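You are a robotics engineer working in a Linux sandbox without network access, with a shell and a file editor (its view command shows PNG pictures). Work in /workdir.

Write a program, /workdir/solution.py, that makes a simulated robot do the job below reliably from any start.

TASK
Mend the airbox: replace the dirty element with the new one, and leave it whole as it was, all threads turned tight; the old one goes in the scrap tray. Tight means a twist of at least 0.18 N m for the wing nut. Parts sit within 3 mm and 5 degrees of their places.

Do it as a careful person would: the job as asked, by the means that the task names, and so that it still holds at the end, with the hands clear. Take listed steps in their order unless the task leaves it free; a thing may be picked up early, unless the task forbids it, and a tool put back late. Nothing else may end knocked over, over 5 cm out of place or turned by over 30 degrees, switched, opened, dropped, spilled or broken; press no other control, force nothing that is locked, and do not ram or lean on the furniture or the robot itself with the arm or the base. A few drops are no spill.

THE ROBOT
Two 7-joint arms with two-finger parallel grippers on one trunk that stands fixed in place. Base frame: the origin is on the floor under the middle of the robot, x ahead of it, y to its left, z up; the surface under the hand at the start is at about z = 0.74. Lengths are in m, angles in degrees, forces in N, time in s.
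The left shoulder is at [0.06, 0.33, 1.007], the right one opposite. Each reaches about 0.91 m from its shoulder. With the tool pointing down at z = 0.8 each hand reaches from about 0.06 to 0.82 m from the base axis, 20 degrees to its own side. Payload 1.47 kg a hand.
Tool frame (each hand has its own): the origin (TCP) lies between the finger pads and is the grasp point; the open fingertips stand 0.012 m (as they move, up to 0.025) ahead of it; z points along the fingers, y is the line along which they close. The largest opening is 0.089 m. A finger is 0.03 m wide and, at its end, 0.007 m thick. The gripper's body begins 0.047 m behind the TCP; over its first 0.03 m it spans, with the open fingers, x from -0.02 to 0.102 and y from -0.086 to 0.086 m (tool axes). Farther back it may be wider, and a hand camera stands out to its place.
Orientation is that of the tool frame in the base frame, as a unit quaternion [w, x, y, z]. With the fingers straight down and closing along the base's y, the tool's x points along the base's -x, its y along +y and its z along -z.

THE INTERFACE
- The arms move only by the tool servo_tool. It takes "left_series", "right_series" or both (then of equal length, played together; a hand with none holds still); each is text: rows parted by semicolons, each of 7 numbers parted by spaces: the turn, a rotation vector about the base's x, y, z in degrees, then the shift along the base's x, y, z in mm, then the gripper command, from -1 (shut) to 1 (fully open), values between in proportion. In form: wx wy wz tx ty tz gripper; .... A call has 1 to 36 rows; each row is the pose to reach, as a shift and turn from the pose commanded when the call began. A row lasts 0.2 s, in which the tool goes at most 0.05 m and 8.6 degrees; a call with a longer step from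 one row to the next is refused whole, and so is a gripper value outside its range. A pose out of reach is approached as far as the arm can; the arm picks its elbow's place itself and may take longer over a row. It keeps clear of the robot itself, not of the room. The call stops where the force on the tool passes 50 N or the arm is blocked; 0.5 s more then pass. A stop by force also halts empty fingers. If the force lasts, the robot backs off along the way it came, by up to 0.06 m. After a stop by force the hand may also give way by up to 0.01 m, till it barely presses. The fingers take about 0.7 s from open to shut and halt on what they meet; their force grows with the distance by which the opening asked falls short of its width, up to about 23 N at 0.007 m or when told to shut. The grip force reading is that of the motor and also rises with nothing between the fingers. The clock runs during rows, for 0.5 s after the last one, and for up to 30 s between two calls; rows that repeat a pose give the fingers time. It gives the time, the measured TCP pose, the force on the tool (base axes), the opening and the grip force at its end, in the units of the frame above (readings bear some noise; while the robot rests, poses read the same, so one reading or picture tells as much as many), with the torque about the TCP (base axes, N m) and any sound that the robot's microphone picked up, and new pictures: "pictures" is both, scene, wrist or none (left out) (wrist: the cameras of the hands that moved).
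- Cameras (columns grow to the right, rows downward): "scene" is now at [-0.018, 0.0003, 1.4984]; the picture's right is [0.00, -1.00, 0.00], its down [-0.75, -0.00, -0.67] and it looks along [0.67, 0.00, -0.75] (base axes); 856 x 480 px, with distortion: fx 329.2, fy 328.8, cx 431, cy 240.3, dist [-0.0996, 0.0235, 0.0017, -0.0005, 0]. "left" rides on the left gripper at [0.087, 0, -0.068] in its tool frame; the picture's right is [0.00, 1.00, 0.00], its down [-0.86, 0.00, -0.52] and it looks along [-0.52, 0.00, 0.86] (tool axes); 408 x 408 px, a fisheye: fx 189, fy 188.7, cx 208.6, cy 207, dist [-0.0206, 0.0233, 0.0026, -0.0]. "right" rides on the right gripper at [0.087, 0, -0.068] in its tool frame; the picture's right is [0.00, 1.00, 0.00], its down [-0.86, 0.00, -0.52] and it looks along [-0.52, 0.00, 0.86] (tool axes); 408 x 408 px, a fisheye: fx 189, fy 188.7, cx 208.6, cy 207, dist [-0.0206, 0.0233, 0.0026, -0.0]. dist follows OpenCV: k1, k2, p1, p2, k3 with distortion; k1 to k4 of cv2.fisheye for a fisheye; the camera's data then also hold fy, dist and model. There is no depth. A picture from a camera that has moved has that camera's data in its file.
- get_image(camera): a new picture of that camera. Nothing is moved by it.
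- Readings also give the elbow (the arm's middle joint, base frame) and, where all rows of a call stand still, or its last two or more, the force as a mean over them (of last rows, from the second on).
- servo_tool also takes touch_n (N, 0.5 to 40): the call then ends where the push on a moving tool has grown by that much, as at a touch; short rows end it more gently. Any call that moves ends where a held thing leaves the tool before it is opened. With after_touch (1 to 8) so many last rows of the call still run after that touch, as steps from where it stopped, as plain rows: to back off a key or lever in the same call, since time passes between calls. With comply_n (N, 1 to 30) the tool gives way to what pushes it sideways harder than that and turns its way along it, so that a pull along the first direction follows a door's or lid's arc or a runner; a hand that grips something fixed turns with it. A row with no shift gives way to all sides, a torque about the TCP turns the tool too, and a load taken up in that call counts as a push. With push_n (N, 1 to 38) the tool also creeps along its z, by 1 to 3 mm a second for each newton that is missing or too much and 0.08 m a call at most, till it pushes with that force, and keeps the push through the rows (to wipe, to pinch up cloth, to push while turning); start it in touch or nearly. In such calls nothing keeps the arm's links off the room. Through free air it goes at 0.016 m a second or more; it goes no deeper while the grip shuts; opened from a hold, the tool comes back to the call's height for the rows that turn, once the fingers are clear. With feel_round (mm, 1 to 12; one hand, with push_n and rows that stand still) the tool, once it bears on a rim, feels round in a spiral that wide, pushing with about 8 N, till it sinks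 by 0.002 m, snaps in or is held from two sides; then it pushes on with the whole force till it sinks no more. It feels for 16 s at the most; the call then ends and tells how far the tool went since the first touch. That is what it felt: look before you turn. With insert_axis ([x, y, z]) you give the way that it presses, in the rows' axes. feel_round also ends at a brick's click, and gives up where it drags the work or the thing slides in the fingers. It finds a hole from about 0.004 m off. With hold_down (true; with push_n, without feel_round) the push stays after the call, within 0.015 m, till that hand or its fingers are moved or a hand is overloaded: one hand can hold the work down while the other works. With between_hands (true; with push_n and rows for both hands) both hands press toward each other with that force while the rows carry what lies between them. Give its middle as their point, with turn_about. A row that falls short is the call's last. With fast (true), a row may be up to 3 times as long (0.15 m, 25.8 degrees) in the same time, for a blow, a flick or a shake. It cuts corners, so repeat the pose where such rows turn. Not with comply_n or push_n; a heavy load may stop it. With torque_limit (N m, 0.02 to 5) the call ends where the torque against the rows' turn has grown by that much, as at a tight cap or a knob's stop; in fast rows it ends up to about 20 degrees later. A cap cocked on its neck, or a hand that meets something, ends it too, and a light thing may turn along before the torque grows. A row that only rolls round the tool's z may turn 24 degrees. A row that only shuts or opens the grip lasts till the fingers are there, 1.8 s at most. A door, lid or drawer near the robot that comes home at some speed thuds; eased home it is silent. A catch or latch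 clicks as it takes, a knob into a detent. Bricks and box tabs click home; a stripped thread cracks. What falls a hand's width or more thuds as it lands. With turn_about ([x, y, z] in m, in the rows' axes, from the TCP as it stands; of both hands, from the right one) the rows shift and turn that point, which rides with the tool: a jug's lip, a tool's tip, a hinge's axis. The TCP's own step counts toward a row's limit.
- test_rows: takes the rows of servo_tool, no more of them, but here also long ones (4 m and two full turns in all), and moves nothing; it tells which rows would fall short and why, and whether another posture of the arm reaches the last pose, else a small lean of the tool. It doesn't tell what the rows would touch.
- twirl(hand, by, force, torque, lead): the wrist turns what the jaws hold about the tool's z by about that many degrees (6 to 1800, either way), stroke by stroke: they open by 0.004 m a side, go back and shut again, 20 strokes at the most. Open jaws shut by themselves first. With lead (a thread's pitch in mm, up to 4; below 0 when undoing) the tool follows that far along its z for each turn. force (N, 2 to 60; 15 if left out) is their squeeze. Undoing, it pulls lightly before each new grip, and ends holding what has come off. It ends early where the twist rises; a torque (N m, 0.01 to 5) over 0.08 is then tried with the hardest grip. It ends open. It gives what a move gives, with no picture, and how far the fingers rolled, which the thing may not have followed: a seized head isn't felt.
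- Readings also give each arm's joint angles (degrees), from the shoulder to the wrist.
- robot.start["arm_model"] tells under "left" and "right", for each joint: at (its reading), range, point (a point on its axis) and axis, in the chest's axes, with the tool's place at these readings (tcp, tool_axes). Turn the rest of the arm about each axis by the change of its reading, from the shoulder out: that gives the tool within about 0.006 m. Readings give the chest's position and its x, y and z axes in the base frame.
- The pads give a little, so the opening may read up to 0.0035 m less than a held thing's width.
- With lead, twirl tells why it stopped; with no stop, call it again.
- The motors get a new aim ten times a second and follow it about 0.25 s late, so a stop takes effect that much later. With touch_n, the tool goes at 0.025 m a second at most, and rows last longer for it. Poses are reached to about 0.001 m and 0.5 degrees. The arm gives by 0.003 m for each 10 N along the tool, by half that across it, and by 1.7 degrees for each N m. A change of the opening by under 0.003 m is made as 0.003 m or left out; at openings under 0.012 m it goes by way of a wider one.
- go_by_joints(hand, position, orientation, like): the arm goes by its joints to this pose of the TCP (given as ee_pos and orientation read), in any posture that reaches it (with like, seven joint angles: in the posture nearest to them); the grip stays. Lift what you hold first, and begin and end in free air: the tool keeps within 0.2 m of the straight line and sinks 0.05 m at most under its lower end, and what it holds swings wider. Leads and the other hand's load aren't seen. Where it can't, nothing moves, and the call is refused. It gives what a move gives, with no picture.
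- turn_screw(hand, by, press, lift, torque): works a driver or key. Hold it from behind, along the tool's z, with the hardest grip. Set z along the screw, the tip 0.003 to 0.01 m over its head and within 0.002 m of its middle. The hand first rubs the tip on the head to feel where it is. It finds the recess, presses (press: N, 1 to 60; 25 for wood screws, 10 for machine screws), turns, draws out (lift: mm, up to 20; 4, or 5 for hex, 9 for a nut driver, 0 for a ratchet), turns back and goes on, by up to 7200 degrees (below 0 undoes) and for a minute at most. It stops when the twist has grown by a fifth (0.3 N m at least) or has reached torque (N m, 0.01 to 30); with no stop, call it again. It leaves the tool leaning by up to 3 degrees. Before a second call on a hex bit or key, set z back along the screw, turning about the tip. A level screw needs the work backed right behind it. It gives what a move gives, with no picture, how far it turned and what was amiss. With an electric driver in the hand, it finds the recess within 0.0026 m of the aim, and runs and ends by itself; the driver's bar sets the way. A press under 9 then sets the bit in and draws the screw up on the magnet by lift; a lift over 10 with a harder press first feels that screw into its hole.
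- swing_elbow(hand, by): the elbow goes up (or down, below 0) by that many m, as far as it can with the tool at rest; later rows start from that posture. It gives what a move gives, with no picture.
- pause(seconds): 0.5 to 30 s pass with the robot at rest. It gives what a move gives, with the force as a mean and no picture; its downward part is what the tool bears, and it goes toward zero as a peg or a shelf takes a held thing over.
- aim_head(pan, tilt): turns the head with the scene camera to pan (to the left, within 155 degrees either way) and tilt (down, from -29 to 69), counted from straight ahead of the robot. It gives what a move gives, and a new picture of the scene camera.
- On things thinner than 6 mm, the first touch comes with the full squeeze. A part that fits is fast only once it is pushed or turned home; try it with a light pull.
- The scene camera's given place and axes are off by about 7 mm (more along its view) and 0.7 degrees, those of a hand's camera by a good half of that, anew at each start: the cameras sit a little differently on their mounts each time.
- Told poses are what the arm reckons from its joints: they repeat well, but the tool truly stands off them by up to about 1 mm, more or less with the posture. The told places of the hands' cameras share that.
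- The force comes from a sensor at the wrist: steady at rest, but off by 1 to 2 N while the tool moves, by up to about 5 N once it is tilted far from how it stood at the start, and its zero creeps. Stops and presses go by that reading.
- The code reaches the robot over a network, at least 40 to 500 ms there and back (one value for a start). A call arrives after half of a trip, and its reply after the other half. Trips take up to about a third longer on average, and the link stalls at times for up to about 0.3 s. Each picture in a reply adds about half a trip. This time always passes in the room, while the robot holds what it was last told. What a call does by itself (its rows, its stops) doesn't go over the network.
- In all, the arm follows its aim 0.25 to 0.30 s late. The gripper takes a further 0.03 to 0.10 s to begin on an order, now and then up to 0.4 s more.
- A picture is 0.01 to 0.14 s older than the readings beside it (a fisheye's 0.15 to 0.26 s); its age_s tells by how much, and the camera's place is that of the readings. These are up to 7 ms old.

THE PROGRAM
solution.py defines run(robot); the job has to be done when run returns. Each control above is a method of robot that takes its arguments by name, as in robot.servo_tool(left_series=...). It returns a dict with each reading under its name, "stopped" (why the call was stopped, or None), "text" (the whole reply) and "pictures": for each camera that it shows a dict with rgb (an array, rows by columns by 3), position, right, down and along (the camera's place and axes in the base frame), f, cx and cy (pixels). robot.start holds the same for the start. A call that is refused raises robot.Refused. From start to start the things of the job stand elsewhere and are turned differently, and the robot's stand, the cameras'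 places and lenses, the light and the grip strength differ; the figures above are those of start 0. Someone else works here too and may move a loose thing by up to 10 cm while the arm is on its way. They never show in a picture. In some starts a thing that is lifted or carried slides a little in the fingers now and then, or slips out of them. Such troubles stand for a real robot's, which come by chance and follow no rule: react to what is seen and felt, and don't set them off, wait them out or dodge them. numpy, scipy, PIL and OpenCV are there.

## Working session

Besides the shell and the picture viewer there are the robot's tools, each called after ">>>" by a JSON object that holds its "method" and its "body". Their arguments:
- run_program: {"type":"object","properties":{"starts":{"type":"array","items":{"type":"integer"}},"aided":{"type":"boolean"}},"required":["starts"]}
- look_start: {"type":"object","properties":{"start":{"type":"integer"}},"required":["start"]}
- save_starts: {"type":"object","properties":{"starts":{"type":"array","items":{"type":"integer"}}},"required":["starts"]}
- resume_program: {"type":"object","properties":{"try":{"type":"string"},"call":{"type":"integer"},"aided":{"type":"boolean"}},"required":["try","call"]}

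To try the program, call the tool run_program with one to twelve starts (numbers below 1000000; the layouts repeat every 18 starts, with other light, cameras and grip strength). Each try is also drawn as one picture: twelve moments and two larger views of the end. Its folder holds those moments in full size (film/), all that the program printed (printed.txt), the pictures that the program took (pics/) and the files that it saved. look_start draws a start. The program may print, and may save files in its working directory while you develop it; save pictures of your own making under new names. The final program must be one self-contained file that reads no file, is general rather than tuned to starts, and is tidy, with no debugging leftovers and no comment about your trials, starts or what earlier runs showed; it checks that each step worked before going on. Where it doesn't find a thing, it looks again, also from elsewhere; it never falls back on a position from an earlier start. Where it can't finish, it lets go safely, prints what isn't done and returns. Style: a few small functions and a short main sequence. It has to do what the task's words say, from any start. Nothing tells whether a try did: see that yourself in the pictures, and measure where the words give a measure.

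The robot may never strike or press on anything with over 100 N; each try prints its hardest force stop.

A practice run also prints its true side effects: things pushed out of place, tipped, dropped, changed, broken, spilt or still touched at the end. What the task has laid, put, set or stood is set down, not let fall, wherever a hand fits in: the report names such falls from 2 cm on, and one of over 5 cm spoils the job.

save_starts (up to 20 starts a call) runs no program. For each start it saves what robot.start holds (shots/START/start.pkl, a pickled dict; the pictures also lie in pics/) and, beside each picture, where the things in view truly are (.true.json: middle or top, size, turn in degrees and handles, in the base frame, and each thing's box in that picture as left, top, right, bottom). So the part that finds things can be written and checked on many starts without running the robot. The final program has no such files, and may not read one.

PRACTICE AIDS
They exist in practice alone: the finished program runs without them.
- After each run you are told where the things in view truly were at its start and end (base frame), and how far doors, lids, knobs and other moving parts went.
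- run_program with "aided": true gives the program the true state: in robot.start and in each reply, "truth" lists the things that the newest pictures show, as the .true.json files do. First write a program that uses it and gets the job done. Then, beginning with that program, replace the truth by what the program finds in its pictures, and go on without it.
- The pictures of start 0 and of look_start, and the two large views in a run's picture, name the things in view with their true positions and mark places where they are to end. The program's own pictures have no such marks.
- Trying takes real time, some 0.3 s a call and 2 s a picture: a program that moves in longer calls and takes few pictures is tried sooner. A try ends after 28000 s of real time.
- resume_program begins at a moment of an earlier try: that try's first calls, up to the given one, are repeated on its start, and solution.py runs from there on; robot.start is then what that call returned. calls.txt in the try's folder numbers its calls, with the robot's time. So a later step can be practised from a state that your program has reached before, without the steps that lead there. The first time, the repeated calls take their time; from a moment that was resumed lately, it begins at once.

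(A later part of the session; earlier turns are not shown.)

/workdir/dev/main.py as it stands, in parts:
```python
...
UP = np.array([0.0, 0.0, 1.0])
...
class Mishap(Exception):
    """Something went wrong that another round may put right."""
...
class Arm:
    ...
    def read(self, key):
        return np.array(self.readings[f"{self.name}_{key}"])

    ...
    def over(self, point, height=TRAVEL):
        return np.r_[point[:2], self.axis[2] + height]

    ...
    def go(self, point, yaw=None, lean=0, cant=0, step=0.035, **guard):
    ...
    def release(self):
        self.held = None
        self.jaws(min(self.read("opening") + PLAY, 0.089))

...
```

```bash
cd /workdir; sed -n 660,1000p dev/main.py; cat dev/mkres.py; cat dev/harness.py; cat dev/e10.py dev/e12.py
```

```text
def on_its_knob(arm, part):
    return isinstance(part, Lid) and part.lean() < ASKEW and abs(part.foot[2] - arm.axis[2] - 0.018) < 0.005


def turn_over(shop, arm, lid):
    """Pinches the rim of a lid that lies upside down, and leans it on the airbox with the knob outward."""
    yaw = max(arm.facing(lid.foot) + np.arange(-30, 31, 10),
              key=lambda yaw: room(shop, lid, lid.foot + 0.13 * heading(yaw + 90 * arm.side)))
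    out = heading(yaw + 90 * arm.side)
    point = arm.over(lid.foot + (lid.outer - 0.01) * out, 0.037)
    arm.travel(point + 0.03 * out + 0.1 * UP, yaw, 0.04)
    for offset in (0.03, 0):
        if arm.go(point + offset * out, yaw, cant=45, step=0.005, touch_n=5):
            raise Mishap("there is no room for the fingers at the lid's rim")
    arm.jaws(0)
    arm.go(arm.over(lid.foot, 0.25), yaw, step=0.015)
    spot, yaw = arm.axis - [0.057, 0, 0], 90 * arm.side
    arm.go(spot + 0.22 * UP, yaw, cant=-25, step=0.02)
    arm.go(spot + 0.13 * UP, yaw, cant=-25, step=0.003, touch_n=3)
    arm.release()
    lid.foot = arm.axis - [0.09, 0, 0]


# The wing nut


def stroke(arm, nut, sense, **guard):
    """Takes the wings by their flats and turns them up to half a turn (sense 1 undoes)."""
    end = 150 * arm.side + 90 * sense
    by = sense * (10 + (sense * (end - nut.angle) - 10) % 180)
    arm.opening = nut.width + PLAY
    arm.go(np.r_[arm.axis[:2], nut.foot[2] + PINCH], end - by)
    arm.jaws(0)
    if not 0.002 < arm.read("opening") < 0.01:
        raise Mishap("the fingers missed the wings")
    before, yaw = arm.position, arm.yaw
    stopped = arm.roll(by, **guard)
    if abs(arm.yaw - yaw) > 160:
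        arm.axis[:2] = (before + arm.position + 2 * arm.axis)[:2] / 4  # the hand has swung round the stud
    nut.angle, nut.foot = arm.yaw, np.r_[arm.axis[:2], nut.foot[2] + (arm.yaw - yaw) / 360 * PITCH]
    return stopped


def comes_off(arm):
    """Pulls lightly at the nut."""
    level = arm.position[2]
    arm.play([[0, 0, 0, 0, 0, 5]] * 2)
    return arm.position[2] > level + 0.002 and arm.read("ft_force")[2] > -3 and arm.read("opening") > 0.002


def face_wings(arm, nut):
    """Looks at the nut on the stud from two sides for the direction of its wings."""
    views = []
    for yaw in (110, 170):
        arm.travel(arm.over(arm.axis), yaw * arm.side, nut.width + PLAY)
        views.append(arm.view())
    nut.angle = wing_angle(views, nut.foot)


def unscrew(arm, nut):
    """Turns the nut till it comes off, and keeps hold of it."""
    face_wings(arm, nut)
    for _ in range(24):
        stroke(arm, nut, 1)
        if comes_off(arm):
            nut.on_thread, nut.foot = False, arm.position - PINCH * UP
            return arm.hold(nut)
        arm.jaws(nut.width + PLAY)
    raise Mishap("the wing nut does not come off")


def pull_clear(shop, arm, nut):
    """Draws the nut out from beside the airbox or the tray, with the hand leaning away from them."""
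    away = max(np.arange(0, 360, 10.0), key=lambda angle: room(shop, nut, nut.foot + 0.05 * heading(angle)))
    point, yaw = nut.foot + 0.008 * heading(away) + 0.031 * UP, arm.wrist_allows(away + 180, nut.foot)
    arm.travel(arm.over(point), yaw, nut.width + PLAY)
    arm.go(arm.aim, yaw, lean=-20)
    if arm.go(point, yaw, lean=-20, step=0.005, touch_n=5):
        raise Mishap("there is no room for the fingers beside the wing nut")
    arm.jaws(0)
    arm.go(point + 0.1 * heading(away), yaw, lean=-20, step=0.005, touch_n=5)
    nut.foot = nut.foot + arm.position - point
    arm.jaws(nut.width + PLAY)


def stand_up(arm):
    """Tips the hand that holds a lying nut till the flange faces down, and sets the nut on the bench."""
    spot, yaw = np.array([arm.axis[0] - 0.21, 0, arm.axis[2]]), 90 * arm.side
    arm.travel(arm.over(spot), yaw)
    arm.go(spot + 0.1 * UP, yaw, lean=70, step=0.02)
    arm.go(spot + 0.045 * UP, yaw, lean=70, step=0.02)
    arm.go(spot + 0.005 * UP, yaw, lean=70, step=0.003, touch_n=3)
    arm.release()
    arm.go(arm.aim + 0.08 * UP, yaw, lean=70)


def start_thread(arm, nut):
    """Feels the held nut onto the stud and turns it till the thread has taken."""
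    start = arm.axis + (nut.seat + THREAD) * UP
    carry(arm, start, 150 * arm.side + 90)
    lower(arm, start, feel=True)
    arm.roll(-180)
    if comes_off(arm):
        raise Mishap("the thread has not taken")
    arm.release()
    nut.on_thread, nut.foot = True, start - PITCH / 2 * UP


def screw_down(arm, nut):
    """Turns the nut down, the last bit in small steps, and tells whether it got tight."""
    face_wings(arm, nut)
    for _ in range(24):
        if stroke(arm, nut, -1, torque_limit=0.15):
            for _ in range(10):
                arm.roll(-2.5)
                if arm.read("torque")[2] > TIGHT:
                    arm.release()
                    return True
            nut.angle = arm.yaw
        arm.jaws(nut.width + PLAY)
        nut.foot[2] = max(nut.foot[2], arm.axis[2] + nut.seat)
    return False


# The steps. Each is called round after round until it finds its work done and returns True.


def tour(shop, arm):
    """Pictures of the lid from several sides and heights."""
    stand, pictures = arm.within(shop.airbox, 0.64), []
    arm.rise()
    for turn, height in ((0, 0.23), (0, 0.165), (90, 0.165), (90, 0.23), (180, 0.19)):
        arm.go(stand + height * UP, arm.facing(stand) + turn * arm.side)
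        pictures.append(arm.picture())
    return pictures


def survey(shop):
    """Finds the things, sets both hand cameras right on the lid and takes the lid's height by touch."""
    lid, bench, tours = shop.lid, shop.airbox[2], {}
    for arm in shop.arms:
        arm.rest()
    missing = scan({lid: bench + lid.seat, shop.new: bench, shop.tray: bench}, overviews(shop))
    if missing:
        raise Mishap(f"the {missing[0].name} is not to be seen")
    shop.airbox[:2] = lid.foot[:2]
    lead = shop.arm_for(shop.airbox)
    for arm in sorted(shop.arms, key=lambda a: a is lead):
        tours[arm] = tour(shop, arm)
        if arm is not lead:
            arm.rest()
    _, foot = calibrate(tours[lead], lid, bench + lid.seat)
    lead.travel(foot + 0.05 * UP, lead.yaw, lid.width + PLAY)
    if not lead.go(foot + 0.01 * UP, step=0.003, touch_n=3):
        raise Mishap("the fingers did not feel the lid")
    shop.airbox[2] = lead.position[2] - LID_TOUCH
    for arm in shop.arms:
        arm.mount, lid.foot = calibrate(tours[arm], lid, shop.airbox[2] + lid.seat)
        arm.axis = lid.foot - lid.seat * UP
    for part in (shop.old, shop.nut):
        part.foot = lead.axis + part.seat * UP
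    return True


def remove_nut(shop):
    nut, arm = shop.nut, shop.arm_for(shop.airbox)
    if nut.on_thread:
        unscrew(arm, nut)
    else:
        find(shop, arm, nut)
        if on_bench(arm, nut):
            return True
        grasp(arm, nut)
    set_aside(shop, arm)


def remove_lid(shop):
    lid, arm = shop.lid, shop.arm_for(shop.airbox)
    find(shop, arm, lid)
    if on_bench(arm, lid) and apart(lid.foot, arm.axis) > 0.18:
        return True
    if on_its_knob(arm, lid):
        return turn_over(shop, arm, lid)
    grasp(arm, lid)
    set_aside(shop, arm)


def scrap_element(shop):
    old, tray = shop.old, shop.tray
    arm = shop.arm_for(old.foot, tray.foot)
    find(shop, arm, old)
    if old.foot[2] < tray.foot[2] + tray.FLOOR + 0.006:
        find(shop, arm, tray)
        if tray.contains(old):
            return True
    grasp(arm, old)
    find(shop, arm, tray)
    carry(arm, tray.foot + tray.FLOOR * UP, arm.facing(tray.foot))
    lower(arm, tray.foot + tray.FLOOR * UP)
    arm.release()


def fit(shop, part):
    arm = shop.arm_for(part.foot, shop.airbox)
    seat = arm.axis + part.seat * UP
    find(shop, arm, part)
    if apart(part.foot, seat) < 0.003 and part.foot[2] < seat[2] + 0.002 and part.lean() < 1.5:
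        return True
    if on_its_knob(arm, part):
        return turn_over(shop, arm, part)
    grasp(arm, part)
    carry(arm, seat, arm.facing(seat))
    confirm(arm, part)
    arm.hold(part)
    if part.lean() > ASKEW:
        raise Mishap(f"the {part.name} hangs askew in the fingers")
    lower(arm, seat, feel=True)
    arm.release()


def fasten_nut(shop):
    nut = shop.nut
    arm = shop.arm_for(nut.foot, shop.airbox)
    if not nut.on_thread:
        find(shop, arm, nut)
        if on_bench(arm, nut) and min(apart(nut.foot, arm.axis), apart(nut.foot, shop.tray.foot) + 0.02) < 0.18:
            return pull_clear(shop, arm, nut)
        grasp(arm, nut)
        if nut.lying:
            return stand_up(arm)
        start_thread(arm, nut)
    if screw_down(arm, nut) and nut.foot[2] < arm.axis[2] + nut.seat + 2 * PITCH:
        return True
    unscrew(arm, nut)
    raise Mishap("the wing nut did not go down on the lid")


def let_go(shop):
    """Sets down whatever a hand still holds, and opens and lifts the hands."""
    for arm in shop.arms:
        if arm.held:
            set_aside(shop, arm)
        elif arm.opening == 0:
            arm.release()
        arm.rise()


def persist(shop, step, *arguments):
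    for arm in shop.arms:
        arm.shortfalls = 0
    for _ in range(TRIES):
        try:
            let_go(shop)
            if step(shop, *arguments):
                return True
        except (Mishap, shop.robot.Refused) as trouble:
            print(f"Trying again: {trouble}")
    return False


def withdraw(shop):
    for arm in shop.arms:
        arm.rest()
    return True


def run(robot):
    shop = Shop(robot)
    steps = [
        ("find the airbox, the new element and the tray", survey),
        ("take off the wing nut", remove_nut),
        ("take off the lid", remove_lid),
        ("put the dirty element in the scrap tray", scrap_element),
        ("fit the new element", fit, shop.new),
        ("fit the lid", fit, shop.lid),
        ("turn the wing nut tight", fasten_nut),
    ]
    while steps and persist(shop, *steps[0][1:]):
        steps.pop(0)
    if not persist(shop, withdraw):
        steps.append(("take the hands away",))
    print("Not done: " + "; ".join(step[0] for step in steps) if steps else "The airbox is mended.")
# mkres.py RUN STEP : a solution.py that rebuilds the shop from RUN's log and runs STEP
import sys,re
run,step=sys.argv[1:3]; log=open(f'/workdir/runs/{run}/log.txt').read().replace('np.float64','').splitlines()
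line=[l for l in log if 'STEP remove_nut' in l][0]; last=[l for l in log if l.startswith('STEP')][-1]
nut=[float(x)/1000 for x in last[last.rindex('[')+1:-1].split()]
open('/workdir/solution.py','w').write(open('/workdir/dev/main.py').read()+open('/workdir/dev/harness.py').read()+f'''

def run(robot):
    import re
    shop=Shop(robot); v=[float(x) for x in re.findall(r'-?\\d+\\.\\d*(?:e-?\\d+)?',{line!r})]
    for i,a in enumerate(shop.arms):
        a.axis=np.array(v[3*i:3*i+3])/1000; a.mount=np.array(v[6+6*i:12+6*i]); a.opening=float(a.read('opening'))
    shop.airbox=shop.arms[0].axis.copy(); shop.nut.foot=np.array({nut}); shop.nut.on_thread=False
    shop.tray.foot=shop.airbox+[.02,-.26,0]; shop.old.foot=shop.tray.foot+.004*UP; shop.new.foot=shop.airbox+.044*UP
    shop.lid.foot=min(shop.arms,key=lambda a:a.position[2]).position-.035*UP
    _j=Arm.jaws
    def j(self,o):
        _j(self,o); self.picture(); robot.get_image(camera='scene')
    Arm.jaws=j
    print({step})
''')


# ---- dev harness
import pickle as _pk
_LOG=open('log.txt','w'); _PICS=[]; _T={}
np.set_printoptions(precision=1,suppress=True,linewidth=220)
def _log(*a): print(*a,file=_LOG,flush=True)
def _truth(r,name):
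    name={'lid':'airbox lid'}.get(name,name)
    for t in r.get('truth') or []:
        if t['name']==name and 'centre' in t: return t
_H={'lid':.012,'wing nut':.0105,'new element':.024,'dirty element':.024,'scrap tray':.015}
_play=Arm.play
def _p(self,rows,**g):
    held=self.held
    try: return _play(self,rows,**g)
    finally:
        r=self.readings; msg=''
        t=_truth(r,held.name) if held else None
        if t: msg='HELD %s err %s tilt %s'%(held.name,(np.array(t['centre'])-_H[held.name]*UP-held.foot)*1000,t['tilt'])
        n=_truth(r,'wing nut')
        if n and apart(np.array(n['centre']),self.position)<.01: msg+=' nut z %s yaw %s'%(n['centre'][2],n['yaw'])
        _log('%.0f %s'%(r['clock'],self.name[0]),self.position*1000,'d',(self.position-self.aim)*1000,'yaw %.0f op %.1f'%(self.yaw,self.read('opening')*1000),'F',self.read('ft_force'),'Tz',self.read('torque')[2],'J7',self.read('joint angles')[6],'ey %.0f'%(1000*self.read('elbow')[1]),list(g),msg,(r['stopped'] or '')[15:100],r.get('sound') or '')
Arm.play=_p
def _pic(self):
    r=self.robot.get_image(camera=self.name); _T.update(truth=r.get('truth')); return r['pictures'][self.name]
Arm.picture=_pic
_Q=[]
def _rec(f,i):
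    def g(*a):
        r=f(*a); _Q.append(r[i]); return r
    return g
match=_rec(match,0); fit_rims=_rec(fit_rims,1); dark_hole=_rec(dark_hole,1); speck=_rec(speck,1); fit_outline=_rec(fit_outline,0)
def _w(f):
    def g(self,view,*a):
        _Q.clear(); ok=f(self,view,*a); t=_truth(_T,self.name)
        _log('  SEE',self.name,bool(ok),f.__name__,'q',*['%.2f'%q for q in _Q],self.foot*1000,'lean %.1f ang %.0f'%(self.lean(),self.angle),'LYING' if getattr(self,'lying',0) else '',t and ('err',(self.foot+_H[self.name]*UP-t['centre'])*1000,t['yaw'],t['tilt']))
        return ok
    return g
for _c in (Round,Nut,Tray):
    _c.search=_w(_c.search)
    if _c is not Tray: _c.check=_w(_c.check)
_persist=persist
def persist(shop,step,*a):
    _log('STEP',step.__name__,[x.axis*1000 for x in shop.arms],[list(np.round(x.mount,5)) for x in shop.arms] if step is remove_nut else '',shop.nut.foot if shop.nut.foot is None else shop.nut.foot*1000)
    return _persist(shop,step,*a)
_mi=Mishap.__init__
def _m(self,*a): _log('MISHAP',*a); Exception.__init__(self,*a)
Mishap.__init__=_m
_tuck=Arm.tuck
def _tk(self):
    e=self.read('elbow'); r=self.readings; _tuck(self)
    if r is not self.readings: _log('  TUCK',self.name,e*1000,self.read('elbow')*1000,(self.position-self.aim)*1000)
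Arm.tuck=_tk

def run(robot):
    """Drops the lid on its way from the airbox, then lets the real recovery put it back."""
    shop=Shop(robot); rng=np.random.default_rng(int(abs(robot.start['left_ee_pos'][0])*1e6))
    persist(shop,survey); persist(shop,remove_nut); lid=shop.lid
    def tr(A):
        r=robot.get_image(camera='scene'); out=[]
        for t in r['truth']:
            if t['name'] in('airbox lid','dirty element'): out.append((np.round((np.array(t['centre'])-A.axis)*1000),t['tilt']))
        return out
    def take(shop):
        arm=shop.arm_for(shop.airbox); find(shop,arm,lid); grasp(arm,lid); arm.rise(); return True
    for i in range(6):
        if not persist(shop,take): break
        A=[a for a in shop.arms if a.held][0]
        a=rng.uniform(135,225); d=rng.uniform(.01,.11); n=int(d/.02)+1
        rows=[np.r_[0,0,0,1000*d*k/n*heading(a),-1] for k in range(1,n+1)]+[np.r_[0,0,0,1000*(d+.01*k)*heading(a),.4] for k in range(1,3)]
        A.readings=robot.servo_tool(**{A.name+'_series':';'.join(' '.join('%.2f'%v for v in r) for r in rows)})
        A.aim=A.position; A.opening=.062; A.held=None; lid.foot=A.position-.035*UP
        robot.pause(seconds=1); t=tr(A); _log('DROP',i,t)
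        ok=persist(shop,remove_lid); print(i,'dropped %.0f at %.0f'%(d*1000,a),'->',t,'recovered',ok,flush=True)
        if not ok or not persist(shop,fit,lid): break

def run(robot):
    """Drops the lid on its way back to the airbox, then lets the real step fit it."""
    shop=Shop(robot); rng=np.random.default_rng(int(abs(robot.start['left_ee_pos'][0])*1e6)); lid=shop.lid
    for st in ((survey,),(remove_nut,),(remove_lid,),(scrap_element,),(fit,shop.new)): persist(shop,*st)
    def tr(A):
        r=robot.get_image(camera=A.name); out=[]
        for t in r['truth']:
            if t['name'] in('airbox lid','new element'): out.append((t['name'][-3:],*np.round((np.array(t['centre'])-A.axis)*1000).tolist(),t['tilt']))
        return out
    def take(shop):
        arm=shop.arm_for(shop.airbox); find(shop,arm,lid); grasp(arm,lid); arm.travel(arm.over(arm.axis+(d+.06)*heading(a)),arm.facing(arm.axis)); return True
    for i in range(6):
        a=rng.uniform(135,225); d=rng.uniform(.0,.15)
        if not persist(shop,take): break
        A=[a for a in shop.arms if a.held][0]
        rows=[np.r_[0,0,0,-20*k*heading(a),-1] for k in range(1,4)]+[np.r_[0,0,0,-(60+10*k)*heading(a),.4] for k in range(1,3)]
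        A.readings=robot.servo_tool(**{A.name+'_series':';'.join(' '.join('%.2f'%v for v in r) for r in rows)})
        A.aim=A.position; A.opening=.062; A.held=None; lid.foot=A.position-.035*UP
        robot.pause(seconds=1); t=tr(A); _log('DROP',i,t)
        ok=persist(shop,fit,lid); print(i,'dropped %.0f at %.0f'%(d*1000,a),'->',t,'recovered',ok,tr(A),flush=True)
        if not ok: break
    else: print('nut',persist(shop,fasten_nut))
```

```bash
cd /workdir; python3 - <<'E'
p='dev/main.py'; s=open(p).read()
s=s.replace('''    arm.go(arm.over(lid.foot, 0.25), yaw, step=0.015)
    spot, yaw''','''    arm.go(arm.over(lid.foot, 0.25), yaw, step=0.015)
    if arm.read("opening") < 0.003:
        raise Mishap("the fingers missed the lid's rim")
    spot, yaw''')
open(p,'w').write(s)
E
ls runs | tail -20; python3 dev/mkres.py 034_start5 'persist(shop,fit,shop.lid)'; grep -n "DROP" runs/034_start5/log.txt runs/034_start13/log.txt; sed -n 355,363p runs/034_start5/calls.txt
```

```text
031_start107
031_start108
031_start109
031_start110
031_start111
032_start0
032_start1
032_start11
032_start14
032_start17
032_start3
033_start0
034_start13
034_start15
034_start2
034_start4
034_start5
034_start7
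035_start15
036_start4
runs/034_start5/log.txt:176:DROP 0 [('ent', 1.0, -1.0, 68.0, 0), ('lid', -157.0, -19.0, 12.0, 0)]
runs/034_start5/log.txt:210:DROP 1 [('ent', 2.0, -2.0, 68.0, 0), ('lid', -110.0, 46.0, 58.0, 40)]
runs/034_start5/log.txt:245:DROP 2 [('ent', 1.0, 0.0, 68.0, 0), ('lid', -78.0, -96.0, 58.0, 40)]
runs/034_start5/log.txt:277:DROP 3 [('ent', 2.0, -1.0, 68.0, 0), ('lid', -120.0, 9.0, 58.0, 40)]
runs/034_start5/log.txt:312:DROP 4 [('ent', 2.0, -2.0, 68.0, 0), ('lid', -95.0, 71.0, 58.0, 40)]
runs/034_start5/log.txt:345:DROP 5 [('ent', 2.0, -1.0, 68.0, 0), ('lid', -218.0, -97.0, 12.0, 180)]
runs/034_start13/log.txt:197:DROP 0 [('ent', 1.0, -2.0, 67.0, 0), ('lid', -87.0, 83.0, 57.0, 40)]
runs/034_start13/log.txt:231:DROP 1 [('ent', -0.0, -2.0, 67.0, 0), ('lid', -0.0, -1.0, 98.0, 0)]
runs/034_start13/log.txt:247:DROP 2 [('ent', 1.0, -2.0, 67.0, 0), ('lid', -134.0, 121.0, 11.0, 180)]
355 654.7 s servo_tool
356 654.8 s get_image
357 656.7 s servo_tool
358 659.0 s servo_tool
359 660.7 s servo_tool
360 662.4 s pause
361 662.6 s get_image
362 663.9 s servo_tool
363 664.0 s get_image
```

>>> {"method": "resume_program", "body": {"try": "034_start5", "call": 360, "aided": true}}

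```text
start 5: the program ran to its end; ended at 814 s after 83 calls; force stops 0; side effects: none; picture: runs/037_start5/film.png
truly, at the start (base frame, m): new element middle [0.569, 0.103, 0.764], turned -56.0 degrees; airbox lid middle [0.575, -0.1, 0.839], turned -90.0 degrees; wing nut middle [0.575, -0.1, 0.861], turned -90.0 degrees; dirty element middle [0.575, -0.1, 0.808], turned -90.0 degrees; scrap tray top [0.595, -0.36, 0.744], turned -90.0 degrees; scrap tray middle [0.595, -0.36, 0.755], turned -90.0 degrees
truly, at the end (base frame, m): new element middle [0.577, -0.1, 0.808], turned -67.0 degrees; airbox lid middle [0.576, -0.1, 0.839], turned 79.0 degrees; wing nut middle [0.365, 0.071, 0.75], turned -150.0 degrees; dirty element middle [0.594, -0.357, 0.768], turned -116.0 degrees; scrap tray top [0.595, -0.36, 0.744], turned -90.0 degrees; scrap tray middle [0.595, -0.36, 0.755], turned -90.0 degrees; leaflet middle [0.883, -0.18, 0.873], turned -86.0 degrees
Trying again: the right hand fell short
Trying again: the right hand fell short
Trying again: the left hand fell short
True
```

```bash
cd /workdir; cut -c1-230 runs/037_start5/log.txt; ls runs/037_start5/pics | head -60
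```

```text
STEP fit [array([575. , -98.2, 739.8]), array([575.5, -99.4, 739.8])]  [365.2  71.2 739.8]
664 r [ 527.6 -105.9  930. ] d [ 0.  -0.1  0.2] yaw -65 op 59.7 F [-0.3 -0.5 -0.1] Tz 0.0 J7 -86.7 ey -299 []   
  SEE lid True search q 0.75 0.99 0.51 0.46 0.56 0.64 0.29 1.00 0.28 0.00 0.52 0.99 0.56 0.62 0.18 0.23 0.33 0.45 [ 358.1 -197.3  757.4] lean 1.2 ang 0  ('err', array([ 1.1, -1.3, 17.4]), -135.0, 180)
667 r [ 357.3 -197.7  930. ] d [-0.3  0.1  0.2] yaw -66 op 59.7 F [ 0.  -0.6 -0.3] Tz 0.0 J7 -97.3 ey -327 []   
  SEE lid True search q 0.87 1.00 0.59 0.50 0.59 0.49 0.68 1.00 0.82 1.00 0.82 1.00 0.84 1.00 0.82 1.00 0.63 1.00 [ 357.5 -195.3  758.4] lean 0.8 ang 0  ('err', array([ 0.5,  0.7, 18.4]), -135.0, 180)
669 r [ 262.  -185.8  929.7] d [ 0.1  0.  -0.1] yaw -96 op 39.7 F [-0.3 -0.5 -0.4] Tz 0.01 J7 -65.8 ey -343 []   
  TUCK right [-128.  -343.1 1237.2] [ -81.9 -422.9 1251.1] [0.2 0.4 0. ]
672 r [ 262.3 -186.1  876.5] d [ 0.4 -0.3 -0.3] yaw -96 op 39.7 F [-0.4 -0.5  0. ] Tz 0.01 J7 -49.9 ey -411 []   
677 r [ 262.5 -186.3  811.3] d [ 0.6 -0.5 34.5] yaw -95 op 39.7 F [-0.4 -0.7 -0.4] Tz 0.07 J7 23.5 ey -551 ['touch_n']   
MISHAP the right hand fell short
679 r [ 261.5 -185.5  929.8] d [-1.   0.8  0. ] yaw -96 op 39.7 F [-0.4 -0.5 -0.3] Tz 0.0 J7 -7.3 ey -585 []   
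  TUCK right [ 116.3 -584.9 1150.1] [ -42.  -475.1 1246. ] [-0.7  0.9 -0.2]
  TUCK right [ -42.  -475.1 1246. ] [ -42.1 -476.  1244.9] [-0.6  0.8  0.1]
683 r [ 357.1 -194.8  930.1] d [-0.2 -0.   0.3] yaw -66 op 59.7 F [-0.4 -0.2 -0.1] Tz 0.0 J7 -75.3 ey -433 []   
  TUCK right [  24.1 -432.8 1284.1] [  12.  -413.1 1289.1] [-0.4  0.2  0.2]
  SEE lid True search q 0.87 1.00 0.60 0.54 0.58 0.53 0.68 1.00 0.80 1.00 0.81 1.00 0.83 1.00 0.80 1.00 0.62 0.58 [ 357.5 -195.2  758.6] lean 0.4 ang 0  ('err', array([ 0.5,  0.8, 18.6]), -135.0, 180)
  TUCK right [  12.  -413.1 1289.1] [  12.  -413.1 1289.1] [-0.3  0.4  0.4]
688 r [ 261.1 -185.5  929.9] d [-0.9  0.3  0.1] yaw -96 op 39.7 F [-0.2 -0.5 -0.4] Tz 0.0 J7 -43.7 ey -452 []   
690 r [ 261.3 -185.2  876.9] d [-0.7  0.6  0.1] yaw -95 op 39.7 F [-0.3 -0.4 -0.2] Tz 0.01 J7 -44.3 ey -437 []   
694 r [ 262.  -185.4  811.1] d [ 0.   0.4 34.3] yaw -95 op 39.7 F [-0.2 -1.1 -0.6] Tz 0.09 J7 23.8 ey -557 ['touch_n']   
MISHAP the right hand fell short
696 r [ 261.3 -185.1  929.7] d [-0.7  0.3 -0.1] yaw -95 op 39.7 F [-0.5 -0.3 -0.2] Tz 0.0 J7 -6.3 ey -588 []   
  TUCK right [ 124.  -587.9 1141.8] [ -52.  -464.  1247.9] [-0.8  0.3 -0.2]
700 r [ 262.6 -184.2 1029.8] d [-0.7  0.3  0. ] yaw -55 op 88.7 F [-0.2 -0.5 -0.4] Tz 0.0 J7 -75.6 ey -496 []   
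  TUCK right [ -25.  -496.  1239.1] [ -53.  -467.9 1245.1] [-0.4 -0.  -0.1]
704 r [ 349.6 -380.2 1099.8] d [-0.4 -0.2  0. ] yaw -99 op 88.7 F [-0.5 -0.5 -0.2] Tz 0.0 J7 -72.5 ey -420 []   
  TUCK right [ -65.1 -420.  1261.1] [ -66.2 -321.1 1276.9] [-0.2  0.3 -0.3]
710 l [ 357.5 -194.9  929.4] d [ 0.1  0.1 -0.4] yaw 30 op 59.7 F [ 0.   0.1 -0.2] Tz -0.02 J7 -82.6 ey 188 []   
  SEE lid True search q 0.92 1.00 0.74 1.00 0.68 1.00 0.64 1.00 0.58 0.53 0.68 0.92 0.69 1.00 0.82 1.00 0.85 1.00 [ 356.5 -193.9  758.4] lean 0.3 ang 0  ('err', array([-0.5,  2.1, 18.4]), -135.0, 180)
712 l [ 273.9 -145.2  930. ] d [ 0.2 -0.1  0.2] yaw 59 op 39.7 F [-0.2  0.3 -0.1] Tz -0.02 J7 -51.0 ey 239 []   
714 l [ 273.4 -144.5  876.8] d [-0.3  0.6  0. ] yaw 60 op 39.7 F [-0.2  0.4 -0.2] Tz -0.02 J7 -49.4 ey 224 []   
719 l [ 273.7 -145.4  776.8] d [-0.  -0.3  0. ] yaw 60 op 39.7 F [-0.6  0.2  0.1] Tz -0.01 J7 50.6 ey 180 ['touch_n']   
721 l [ 299.7 -159.8  777.2] d [0.1 0.6 0.4] yaw 60 op 39.7 F [-0.8  0.3  0. ] Tz 0.0 J7 48.9 ey 169 ['touch_n']   
722 l [ 299.7 -161.7  780.9] d [ 0.1 -1.3  4.1] yaw 59 op 11.6 F [-2.1  0.9  4.6] Tz 0.02 J7 49.8 ey 171 []   
726 l [ 356.7 -193.3  989.6] d [ 0.2  0.6 -0.2] yaw 60 op 8.1 F [-0.5  0.3 -2.5] Tz -0.01 J7 -54.9 ey 188 []   
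730 l [ 489.  -113.8  964.9] d [-29.  -15.6   5.1] yaw 84 op 8.1 F [ 0.1  0.2 -2.7] Tz 0.0 J7 -48.9 ey 147 []   
MISHAP the left hand fell short
731 l [ 489.  -113.9  965.1] d [ 0.  -0.1  0.2] yaw 84 op 29.3 F [ 0.1  0.2 -0.4] Tz -0.01 J7 -48.9 ey 147 []   
733 l [ 442.2  -64.9 1029.3] d [-0.1  0.5 -0.5] yaw 44 op 88.7 F [-0.1  0.2 -0.5] Tz -0.02 J7 -86.0 ey 256 []   
737 l [ 350.2  380.6 1099.5] d [ 0.2  0.6 -0.3] yaw 100 op 88.7 F [-0.2  0.2 -0.1] Tz -0.02 J7 -84.7 ey 341 []   
740 r [ 355.8 -193.6  930.1] d [-0.8  0.3  0.3] yaw -65 op 60.0 F [-0.7 -0.7 -0.3] Tz 0.01 J7 -94.4 ey -339 []   
  SEE lid True search q 0.91 1.00 0.70 1.00 0.68 1.00 0.67 1.00 0.60 0.60 0.71 0.75 0.74 1.00 0.85 1.00 0.70 1.00 [ 380.1 -107.6  758.3] lean 0.4 ang 0  ('err', array([ 0.1,  0.4, 18.3]), -109.0, 180)
742 r [ 379.6 -106.7  930.3] d [-0.4  1.1  0.5] yaw -55 op 60.0 F [-0.2 -0.4 -0.3] Tz 0.0 J7 -93.7 ey -321 []   
  SEE lid True search q 0.94 1.00 0.63 1.00 0.58 1.00 0.65 1.00 0.75 1.00 0.82 1.00 0.90 1.00 0.76 1.00 0.64 1.00 [ 380.5 -107.2  758.9] lean 0.0 ang 0  ('err', array([ 0.5,  0.8, 18.9]), -109.0, 180)
745 r [ 301.2 -161.7  929.8] d [-0.5  0.3  0. ] yaw -55 op 40.0 F [-0.4 -0.1 -0.1] Tz 0.0 J7 -98.5 ey -357 []   
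746 r [ 301.4 -161.7  876.6] d [-0.3  0.3 -0.2] yaw -55 op 40.0 F [-0.4  0.   0.1] Tz 0.0 J7 -97.7 ey -347 []   
752 r [ 300.8 -161.9  776.9] d [-0.9  0.1  0.1] yaw -55 op 40.0 F [ 0.5 -0.2 -1.2] Tz 0.07 J7 24.6 ey -523 ['touch_n']   
754 r [ 325.8 -145.   777.1] d [-0.5 -0.1  0.3] yaw -55 op 40.0 F [ 0.8  0.  -1.3] Tz 0.07 J7 25.8 ey -511 ['touch_n']   
756 r [ 325.5 -144.4  779.1] d [-0.8  0.5  2.3] yaw -55 op 13.3 F [-0.9 -0.1  3.8] Tz 0.06 J7 26.1 ey -514 []   
761 r [ 380.4 -106.8  990.2] d [-0.1  0.4  0.4] yaw -56 op 8.1 F [-0.7 -0.3 -2.7] Tz 0.0 J7 -70.8 ey -426 []   
763 r [518.3 -99.1 959.8] d [-0.2  0.3  0. ] yaw -90 op 8.1 F [ 0.1 -0.4 -1.6] Tz -0.03 J7 -86.5 ey -169 []   
769 r [518.2 -98.6 892.9] d [0. 0. 0.] yaw -90 op 8.1 F [ 0.2 -0.4 -1.8] Tz -0.03 J7 -88.8 ey -155 ['touch_n']  25 (right hand): the force on the tool changed by as much as was asked; the commanded 
770 r [518.3 -98.9 893.2] d [ 0.1 -0.3  0.3] yaw -90 op 29.3 F [ 0.3 -0.3  0. ] Tz -0.03 J7 -88.8 ey -155 []   
772 r [517.7 -98.9 929.4] d [-0.5 -0.3 -0.4] yaw -90 op 29.3 F [-0.1 -0.4  0. ] Tz 0.0 J7 -84.0 ey -180 []   
  TUCK right [ 108.1 -180.  1259. ] [ 138.1 -253.1 1284. ] [ 0.  -0.6  0.2]
776 r [485.1 -99.9 929.5] d [-0.4 -0.5 -0.3] yaw -61 op 60.0 F [-0.3 -0.1 -0.3] Tz 0.0 J7 -93.1 ey -281 []   
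  SEE lid True search q 0.64 0.62 0.49 0.54 0.53 0.50 0.56 0.68 0.94 0.62 0.71 0.60 0.68 0.44 0.71 0.90 0.57 0.53 [ 505.2 -100.5  810.9] lean 70.1 ang 0  ('err', array([12.2,  0.5,  6.9]), -64.0, 70)
780 r [ 471.9 -100.8  930. ] d [-0.3 -0.3  0.2] yaw -180 op 60.0 F [-0.1 -0.4 -0.3] Tz 0.01 J7 27.7 ey -291 []   
786 r [ 429.7 -101.   838.6] d [-0.2 -0.4  0.5] yaw -180 op 60.0 F [ 0.7 -0.8 -0.5] Tz 0.14 J7 163.5 ey -262 ['touch_n']   
  SEE lid True check q 0.94 0.76 [ 506.1 -100.5  812. ] lean 68.9 ang 0  ('err', array([13.1,  0.5,  8. ]), -64.0, 70)
789 r [ 473.  -100.6  825.1] d [-0.4 -0.3  0.4] yaw -180 op 60.0 F [ 0.8 -1.  -0.6] Tz 0.19 J7 166.8 ey -237 ['touch_n']   
  SEE lid True check q 0.80 0.53 [ 506.9 -100.2  815. ] lean 67.4 ang 0  ('err', array([13.9,  0.8, 11. ]), -64.0, 70)
791 r [ 473.2 -101.   825.1] d [-0.2 -0.7  0.4] yaw -180 op 38.3 F [ 0.6 -1.7 -0.4] Tz 0.26 J7 166.8 ey -237 []   
  SEE lid True check q 0.76 0.51 [ 506.6 -100.8  814.9] lean 67.3 ang 0  ('err', array([13.6,  1.2, 10.9]), -64.0, 70)
794 r [ 473.  -100.5  930.4] d [-0.4 -0.2  0.6] yaw -180 op 38.0 F [-0.6 -0.4 -2.4] Tz 0.0 J7 27.8 ey -292 [] HELD lid err [-4.1 -0.9  1.4] tilt 1  
798 r [ 576.7 -101.6  930. ] d [ 0.  -0.2  0.2] yaw -66 op 38.0 F [-0.3 -0.3 -2.5] Tz 0.0 J7 -94.8 ey -249 [] HELD lid err [ 2.4 -4.5  0.8] tilt 1  
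800 r [ 576.3 -101.7  896.7] d [-0.4 -0.3 -0. ] yaw -66 op 38.0 F [-0.3 -0.1 -2.2] Tz 0.0 J7 -95.7 ey -244 [] HELD lid err [ 1.9 -4.4  1.1] tilt 1  
  SEE lid True check q 0.70 0.76 [ 577.9 -103.6  863. ] lean 1.0 ang 0  ('err', array([-0.1,  0.4,  0. ]), 80.0, 1)
802 r [ 575.2 -100.3  884.3] d [0. 0. 0.] yaw -66 op 38.0 F [-0.7  0.8 -1.7] Tz 0.01 J7 -95.7 ey -242 ['touch_n'] HELD lid err [-0.7 -0.8  0.4] tilt 2 6 (right hand): the force on the tool changed by as much as was asked; the comm
807 r [574.4 -97.6 860.3] d [0. 0. 0.] yaw -66 op 38.0 F [-0.7 -0.4 -2. ] Tz -0.01 J7 -94.6 ey -236 ['push_n', 'feel_round'] HELD lid err [-1.2  0.2  0.3] tilt 0 3 (right hand): it sank and bears again, or is held from two sides; 
809 r [574.5 -97.3 860.3] d [0. 0. 0.] yaw -66 op 38.0 F [-0.4 -0.4 -2.3] Tz 0.0 J7 -94.6 ey -236 ['touch_n'] HELD lid err [-0.3 -0.1  0.3] tilt 0 3 (right hand): the force on the tool changed by as much as was asked; the commande
810 r [574.6 -97.3 860.5] d [0.1 0.  0.2] yaw -66 op 58.9 F [-0.5 -0.3  0.1] Tz 0.0 J7 -94.6 ey -236 []   
812 r [574.4 -97.  930.1] d [-0.1  0.3  0.3] yaw -66 op 58.9 F [-0.5 -0.4 -0.2] Tz 0.0 J7 -94.3 ey -250 []   
813 r [ 576.8 -100.1  929.9] d [0.3 0.3 0.1] yaw -66 op 58.9 F [-0.5 -0.1  0.1] Tz 0.01 J7 -93.9 ey -250 []   
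  SEE lid True search q 0.88 1.00 0.47 0.97 0.51 0.75 0.57 0.88 0.75 1.00 0.80 1.00 0.79 1.00 0.64 0.76 0.53 1.00 [576.2 -99.6 826.6] lean 0.5 ang 0  ('err', array([ 0.2,  0.4, -0.4]), 79.0, 0)
411_right.json
411_right.png
413_right.json
413_right.png
424_right.json
424_right.png
436_left.json
436_left.png
443_left.json
443_left.png
444_scene.json
444_scene.png
448_left.json
448_left.png
449_scene.json
449_scene.png
453_right.json
453_right.png
455_right.json
455_right.png
461_right.json
461_right.png
462_scene.json
462_scene.png
467_right.json
467_right.png
468_scene.json
468_scene.png
472_right.json
472_right.png
475_right.json
475_right.png
477_right.json
477_right.png
479_right.json
479_right.png
480_scene.json
480_scene.png
481_right.json
481_right.png
485_right.json
485_right.png
490_right.json
490_right.png
491_scene.json
491_scene.png
494_right.json
494_right.png
```

```bash
cd /workdir; python3 - <<'E'
p='dev/main.py'; s=open(p).read()
old=s[s.index('    spot, yaw = arm.axis - [0.057, 0, 0], 90 * arm.side'):s.index('# The wing nut')]
new='''    lid.foot, yaw = arm.axis - [0.09, 0, 0], 90 * arm.side
    try:
        arm.go(arm.axis + [-0.057, 0, 0.22], yaw, cant=-25, step=0.02)
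    finally:
        arm.go(arm.aim - 0.1 * UP, yaw, cant=-25, step=0.003, touch_n=3)
        arm.release()


'''
s=s.replace(old,new); open(p,'w').write(s)
E
python3 dev/mkres.py 034_start5 'persist(shop,fit,shop.lid)'
```

```text
(no output)
```

>>> {"method": "resume_program", "body": {"try": "034_start5", "call": 360, "aided": true}}

```text
start 5: the program ran to its end; ended at 818 s after 92 calls; force stops 0; side effects: none; picture: runs/038_start5/film.png
truly, at the start (base frame, m): new element middle [0.569, 0.103, 0.764], turned -56.0 degrees; airbox lid middle [0.575, -0.1, 0.839], turned -90.0 degrees; wing nut middle [0.575, -0.1, 0.861], turned -90.0 degrees; dirty element middle [0.575, -0.1, 0.808], turned -90.0 degrees; scrap tray top [0.595, -0.36, 0.744], turned -90.0 degrees; scrap tray middle [0.595, -0.36, 0.755], turned -90.0 degrees
truly, at the end (base frame, m): new element middle [0.577, -0.1, 0.808], turned -67.0 degrees; airbox lid middle [0.576, -0.1, 0.839], turned -66.0 degrees; wing nut middle [0.365, 0.071, 0.75], turned -150.0 degrees; dirty element middle [0.594, -0.357, 0.768], turned -116.0 degrees; scrap tray top [0.595, -0.36, 0.744], turned -90.0 degrees; scrap tray middle [0.595, -0.36, 0.755], turned -90.0 degrees; leaflet middle [0.883, -0.18, 0.873], turned -86.0 degrees
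Trying again: the right hand fell short
Trying again: the right hand fell short
Trying again: the left hand fell short
Trying again: the lid hangs askew in the fingers
True
```

```bash
cd /workdir; cut -c1-230 runs/038_start5/log.txt | sed -n 28,80p
```

```text
710 l [ 357.6 -194.8  929.3] d [-0.1  0.  -0.5] yaw 29 op 59.7 F [-0.1  0.2 -0.1] Tz -0.02 J7 -83.1 ey 190 []   
  SEE lid True search q 0.91 1.00 0.73 1.00 0.68 1.00 0.65 1.00 0.58 0.47 0.69 0.78 0.68 1.00 0.81 1.00 0.84 1.00 [ 356.8 -193.8  758.1] lean 0.1 ang 0  ('err', array([-0.2,  2.2, 18.1]), -135.0, 180)
712 l [ 274.1 -144.7  929.1] d [ 0.   0.4 -0.7] yaw 60 op 39.7 F [-0.1 -0.1 -0.1] Tz -0.02 J7 -50.8 ey 237 []   
714 l [ 273.6 -144.7  876.5] d [-0.5  0.4 -0.3] yaw 59 op 39.7 F [-0.1  0.4 -0.2] Tz -0.02 J7 -49.5 ey 224 []   
718 l [ 274.2 -145.2  777. ] d [ 0.1 -0.1  0.2] yaw 60 op 39.7 F [-0.7  0.1  0.1] Tz 0.01 J7 51.6 ey 180 ['touch_n']   
721 l [ 300.4 -159.5  776.3] d [ 0.5  0.8 -0.5] yaw 60 op 39.7 F [-0.8  0.1 -0.1] Tz 0.01 J7 49.1 ey 169 ['touch_n']   
722 l [ 300.6 -162.   781.1] d [ 0.7 -1.7  4.3] yaw 60 op 11.9 F [-1.2  0.5  5.2] Tz 0.02 J7 48.8 ey 170 []   
727 l [ 357.  -193.4  990. ] d [0.2 0.4 0.2] yaw 60 op 8.1 F [ 0.   0.3 -2.7] Tz -0.02 J7 -55.1 ey 188 []   
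729 l [ 489.7 -114.8  965. ] d [-28.3 -16.6   5.2] yaw 85 op 8.1 F [ 0.   0.2 -2.5] Tz -0.01 J7 -48.7 ey 146 []   
MISHAP the left hand fell short
735 l [ 490.3 -114.8  896.4] d [0. 0. 0.] yaw 89 op 8.1 F [ 0.   0.5 -2.3] Tz 0.01 J7 -47.3 ey 168 ['touch_n']  26 (left hand): the force on the tool changed by as much as was asked; the commanded  
736 l [ 489.4 -114.6  896.5] d [-0.9  0.2  0.1] yaw 89 op 29.3 F [ 0.4  0.5 -0.4] Tz 0.01 J7 -47.3 ey 169 []   
738 l [ 489.3 -114.2  929.5] d [-1.   0.6 -0.3] yaw 89 op 29.3 F [-0.3  0.3 -0.5] Tz -0.01 J7 -41.8 ey 204 []   
  TUCK right [ -67.  -391.1 1269. ] [ -68.1 -358.8 1274. ] [ 0.6  0.1 -0.8]
742 l [ 441.5  -64.7 1030. ] d [-0.9  0.6  0.2] yaw 44 op 88.7 F [-0.2  0.2 -0.2] Tz -0.01 J7 -86.6 ey 256 []   
746 l [ 348.9  380.6 1099.8] d [-1.1  0.6  0. ] yaw 100 op 88.7 F [ 0.1  0.2 -0.3] Tz -0.02 J7 -84.2 ey 345 []   
  TUCK right [ -68.1 -358.8 1274. ] [ -68.1 -358.8 1274. ] [ 0.6  0.1 -0.6]
750 r [485.5 -97.6 928.8] d [ 0.5  0.6 -1. ] yaw -61 op 60.3 F [-0.6 -0.3 -0.4] Tz 0.0 J7 -89.9 ey -294 []   
  SEE lid True search q 0.80 1.00 0.48 0.21 0.55 0.58 0.60 1.00 0.61 1.00 0.68 1.00 0.67 1.00 0.68 0.47 0.52 0.38 [ 429.1 -133.1  738.3] lean 0.3 ang 0  ('err', array([ 0.1, -1.1, -1.7]), -68.0, 0)
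752 r [ 429.3 -133.2  928.9] d [ 0.4 -0.1 -0.9] yaw -62 op 60.3 F [-0.5 -0.5 -0.2] Tz 0.01 J7 -90.5 ey -321 []   
  SEE lid True search q 0.86 1.00 0.57 1.00 0.62 0.50 0.71 1.00 0.74 1.00 0.81 1.00 0.81 1.00 0.69 1.00 0.59 1.00 [ 429.2 -132.   739.3] lean 0.6 ang 0  ('err', array([ 0.2,  0. , -0.7]), -68.0, 0)
754 r [ 429.8 -131.9  928.8] d [ 0.4 -0.3 -1. ] yaw -62 op 60.3 F [-0.4 -0.4  0.1] Tz 0.0 J7 -90.3 ey -320 []   
760 r [ 429.8 -131.3  818.9] d [ 0.2 -0.1 -0.4] yaw -62 op 60.3 F [-0.3 -0.2 -0.2] Tz 0.01 J7 -89.7 ey -295 ['touch_n']   
  SEE lid True check q 0.87 0.90 [ 429.1 -131.6  739.8] lean 0.1 ang 0  ('err', array([ 0.1,  0.4, -0.2]), -68.0, 0)
763 r [ 429.3 -131.7  773.8] d [ 0.2 -0.1 -1. ] yaw -62 op 60.3 F [-0.4 -0.3 -0.3] Tz 0.0 J7 -89.1 ey -281 ['touch_n']   
  SEE lid True check q 0.77 0.87 [ 428.7 -131.8  739.9] lean 0.3 ang 0  ('err', array([-0.3,  0.2, -0.1]), -68.0, 0)
765 r [ 429.1 -131.7  773.9] d [ 0.  -0.1 -0.9] yaw -62 op 39.1 F [ 0.   0.1 -0.1] Tz 0.0 J7 -89.1 ey -281 []   
  SEE lid True check q 0.71 0.87 [ 429.4 -131.3  739.8] lean 0.4 ang 0  ('err', array([ 0.4,  0.7, -0.2]), -68.0, 0)
768 r [ 428.9 -131.8  929. ] d [-0.2 -0.2 -0.8] yaw -62 op 38.3 F [-0.2  0.  -2.5] Tz 0.0 J7 -90.4 ey -320 [] HELD lid err [-0.2 -0.5 -1.9] tilt 12  
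771 r [575.7 -99.3 928.8] d [ 0.5  0.4 -1. ] yaw -66 op 38.3 F [-0.3 -0.4 -2.4] Tz 0.0 J7 -88.9 ey -272 [] HELD lid err [-0.3 -1.  -1.7] tilt 11  
772 r [575.6 -99.6 893.6] d [ 0.4  0.1 -0.8] yaw -66 op 38.3 F [ 0.1 -0.4 -2.6] Tz 0.0 J7 -89.3 ey -269 [] HELD lid err [-0.6 -0.7 -2.5] tilt 12  
  SEE lid True check q 0.60 0.78 [574.2 -97.1 857.2] lean 11.9 ang 0  ('err', array([-0.8,  2.9,  0.2]), -67.0, 12)
MISHAP the lid hangs askew in the fingers
774 r [575.3 -98.9 929.2] d [ 0.1  0.8 -0.6] yaw -66 op 38.3 F [-0.2 -0.4 -2.2] Tz 0.0 J7 -89.0 ey -273 [] HELD lid err [ 1.  -2.6  0.2] tilt 12  
778 r [ 377.1 -167.   929.1] d [-0.  -0.2 -0.7] yaw -62 op 38.3 F [-0.1 -0.4 -2.5] Tz 0.0 J7 -92.0 ey -345 [] HELD lid err [ 1.1 -2.6  0.3] tilt 12  
779 r [ 377.4 -166.3  823.7] d [ 0.3  0.5 -1.2] yaw -62 op 38.3 F [-0.4 -0.2 -2.7] Tz 0.0 J7 -91.7 ey -319 [] HELD lid err [ 0.9 -2.2 -0.3] tilt 12  
784 r [ 377.2 -166.8  776.3] d [0. 0. 0.] yaw -62 op 38.0 F [-0.1 -0.4 -2.1] Tz 0.0 J7 -90.5 ey -302 ['touch_n'] HELD lid err [ 2.2 -2.6  0.2] tilt 0 18 (right hand): the force on the tool changed by as much as was asked; the comm
785 r [ 377.3 -166.6  776.5] d [0.1 0.2 0.2] yaw -62 op 58.9 F [-0.2 -0.4 -0.1] Tz 0.0 J7 -90.5 ey -302 []   
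788 r [ 377.5 -166.8  930.2] d [0.3 0.  0.4] yaw -62 op 58.9 F [-0.4 -0.2 -0.1] Tz 0.0 J7 -92.3 ey -344 []   
789 r [ 381.1 -169.9  930.3] d [0.8 0.2 0.5] yaw -63 op 58.9 F [-0.2 -0.2 -0.4] Tz 0.0 J7 -92.4 ey -344 []   
  SEE lid True search q 0.86 1.00 0.57 1.00 0.63 0.52 0.71 1.00 0.73 1.00 0.81 1.00 0.81 1.00 0.69 1.00 0.59 1.00 [ 378.7 -166.8  739.1] lean 0.4 ang 0  ('err', array([ 0.7,  0.2, -0.9]), -62.0, 0)
791 r [ 379.8 -166.4  929.9] d [1.  0.1 0.1] yaw -63 op 58.9 F [-0.3 -0.7 -0.1] Tz 0.0 J7 -91.8 ey -344 []   
796 r [ 379.2 -166.1  818.8] d [ 0.3  0.1 -0.3] yaw -63 op 58.9 F [-0.3 -0.3 -0.1] Tz 0.0 J7 -91.0 ey -317 ['touch_n']   
  SEE lid True check q 0.86 0.91 [ 378.3 -166.4  739.8] lean 0.1 ang 0  ('err', array([ 0.3,  0.6, -0.2]), -62.0, 0)
800 r [ 378.2 -166.2  775. ] d [-0.1  0.1  0.2] yaw -63 op 58.9 F [-0.2  0.   0. ] Tz 0.0 J7 -90.0 ey -302 ['touch_n']   
  SEE lid True check q 0.78 0.86 [ 377.9 -166.6  740.1] lean 0.3 ang 0  ('err', array([-0.1,  0.4,  0.1]), -62.0, 0)
801 r [ 378.1 -166.3  775.1] d [-0.2  0.   0.3] yaw -63 op 38.0 F [-0.5 -0.4 -0.1] Tz 0.02 J7 -89.3 ey -302 []   
  SEE lid True check q 0.71 0.87 [ 378.7 -166.4  740.3] lean 0.3 ang 0  ('err', array([-0.3,  0.6,  0.3]), -62.0, 0)
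805 r [ 378.3 -166.5  930.5] d [-0.  -0.2  0.7] yaw -63 op 38.0 F [-0.3 -0.2 -2.4] Tz 0.0 J7 -91.2 ey -344 [] HELD lid err [ 0.1 -0.4  0.3] tilt 0  
808 r [575.  -99.6 929.8] d [ 0.1 -0.3  0. ] yaw -66 op 38.0 F [-0.5 -0.5 -2.5] Tz 0.0 J7 -88.8 ey -274 [] HELD lid err [-0.7 -1.   0. ] tilt 1  
809 r [575.3 -99.2 895. ] d [ 0.4  0.1 -0. ] yaw -66 op 38.0 F [-0.4 -0.3 -2.5] Tz 0.0 J7 -88.7 ey -271 [] HELD lid err [-0.7 -0.7 -0.2] tilt 0  
  SEE lid True check q 0.68 0.82 [575.4 -99.1 859.8] lean 0.5 ang 0  ('err', array([ 0.4,  0.9, -0.2]), -65.0, 0)
813 r [575.4 -99.1 862. ] d [0. 0. 0.] yaw -66 op 38.0 F [-0.4 -0.2 -2.3] Tz 0.0 J7 -88.5 ey -268 ['touch_n'] HELD lid err [ 0.5 -1.   0.2] tilt 0 13 (right hand): the force on the tool changed by as much as was asked; the command
```

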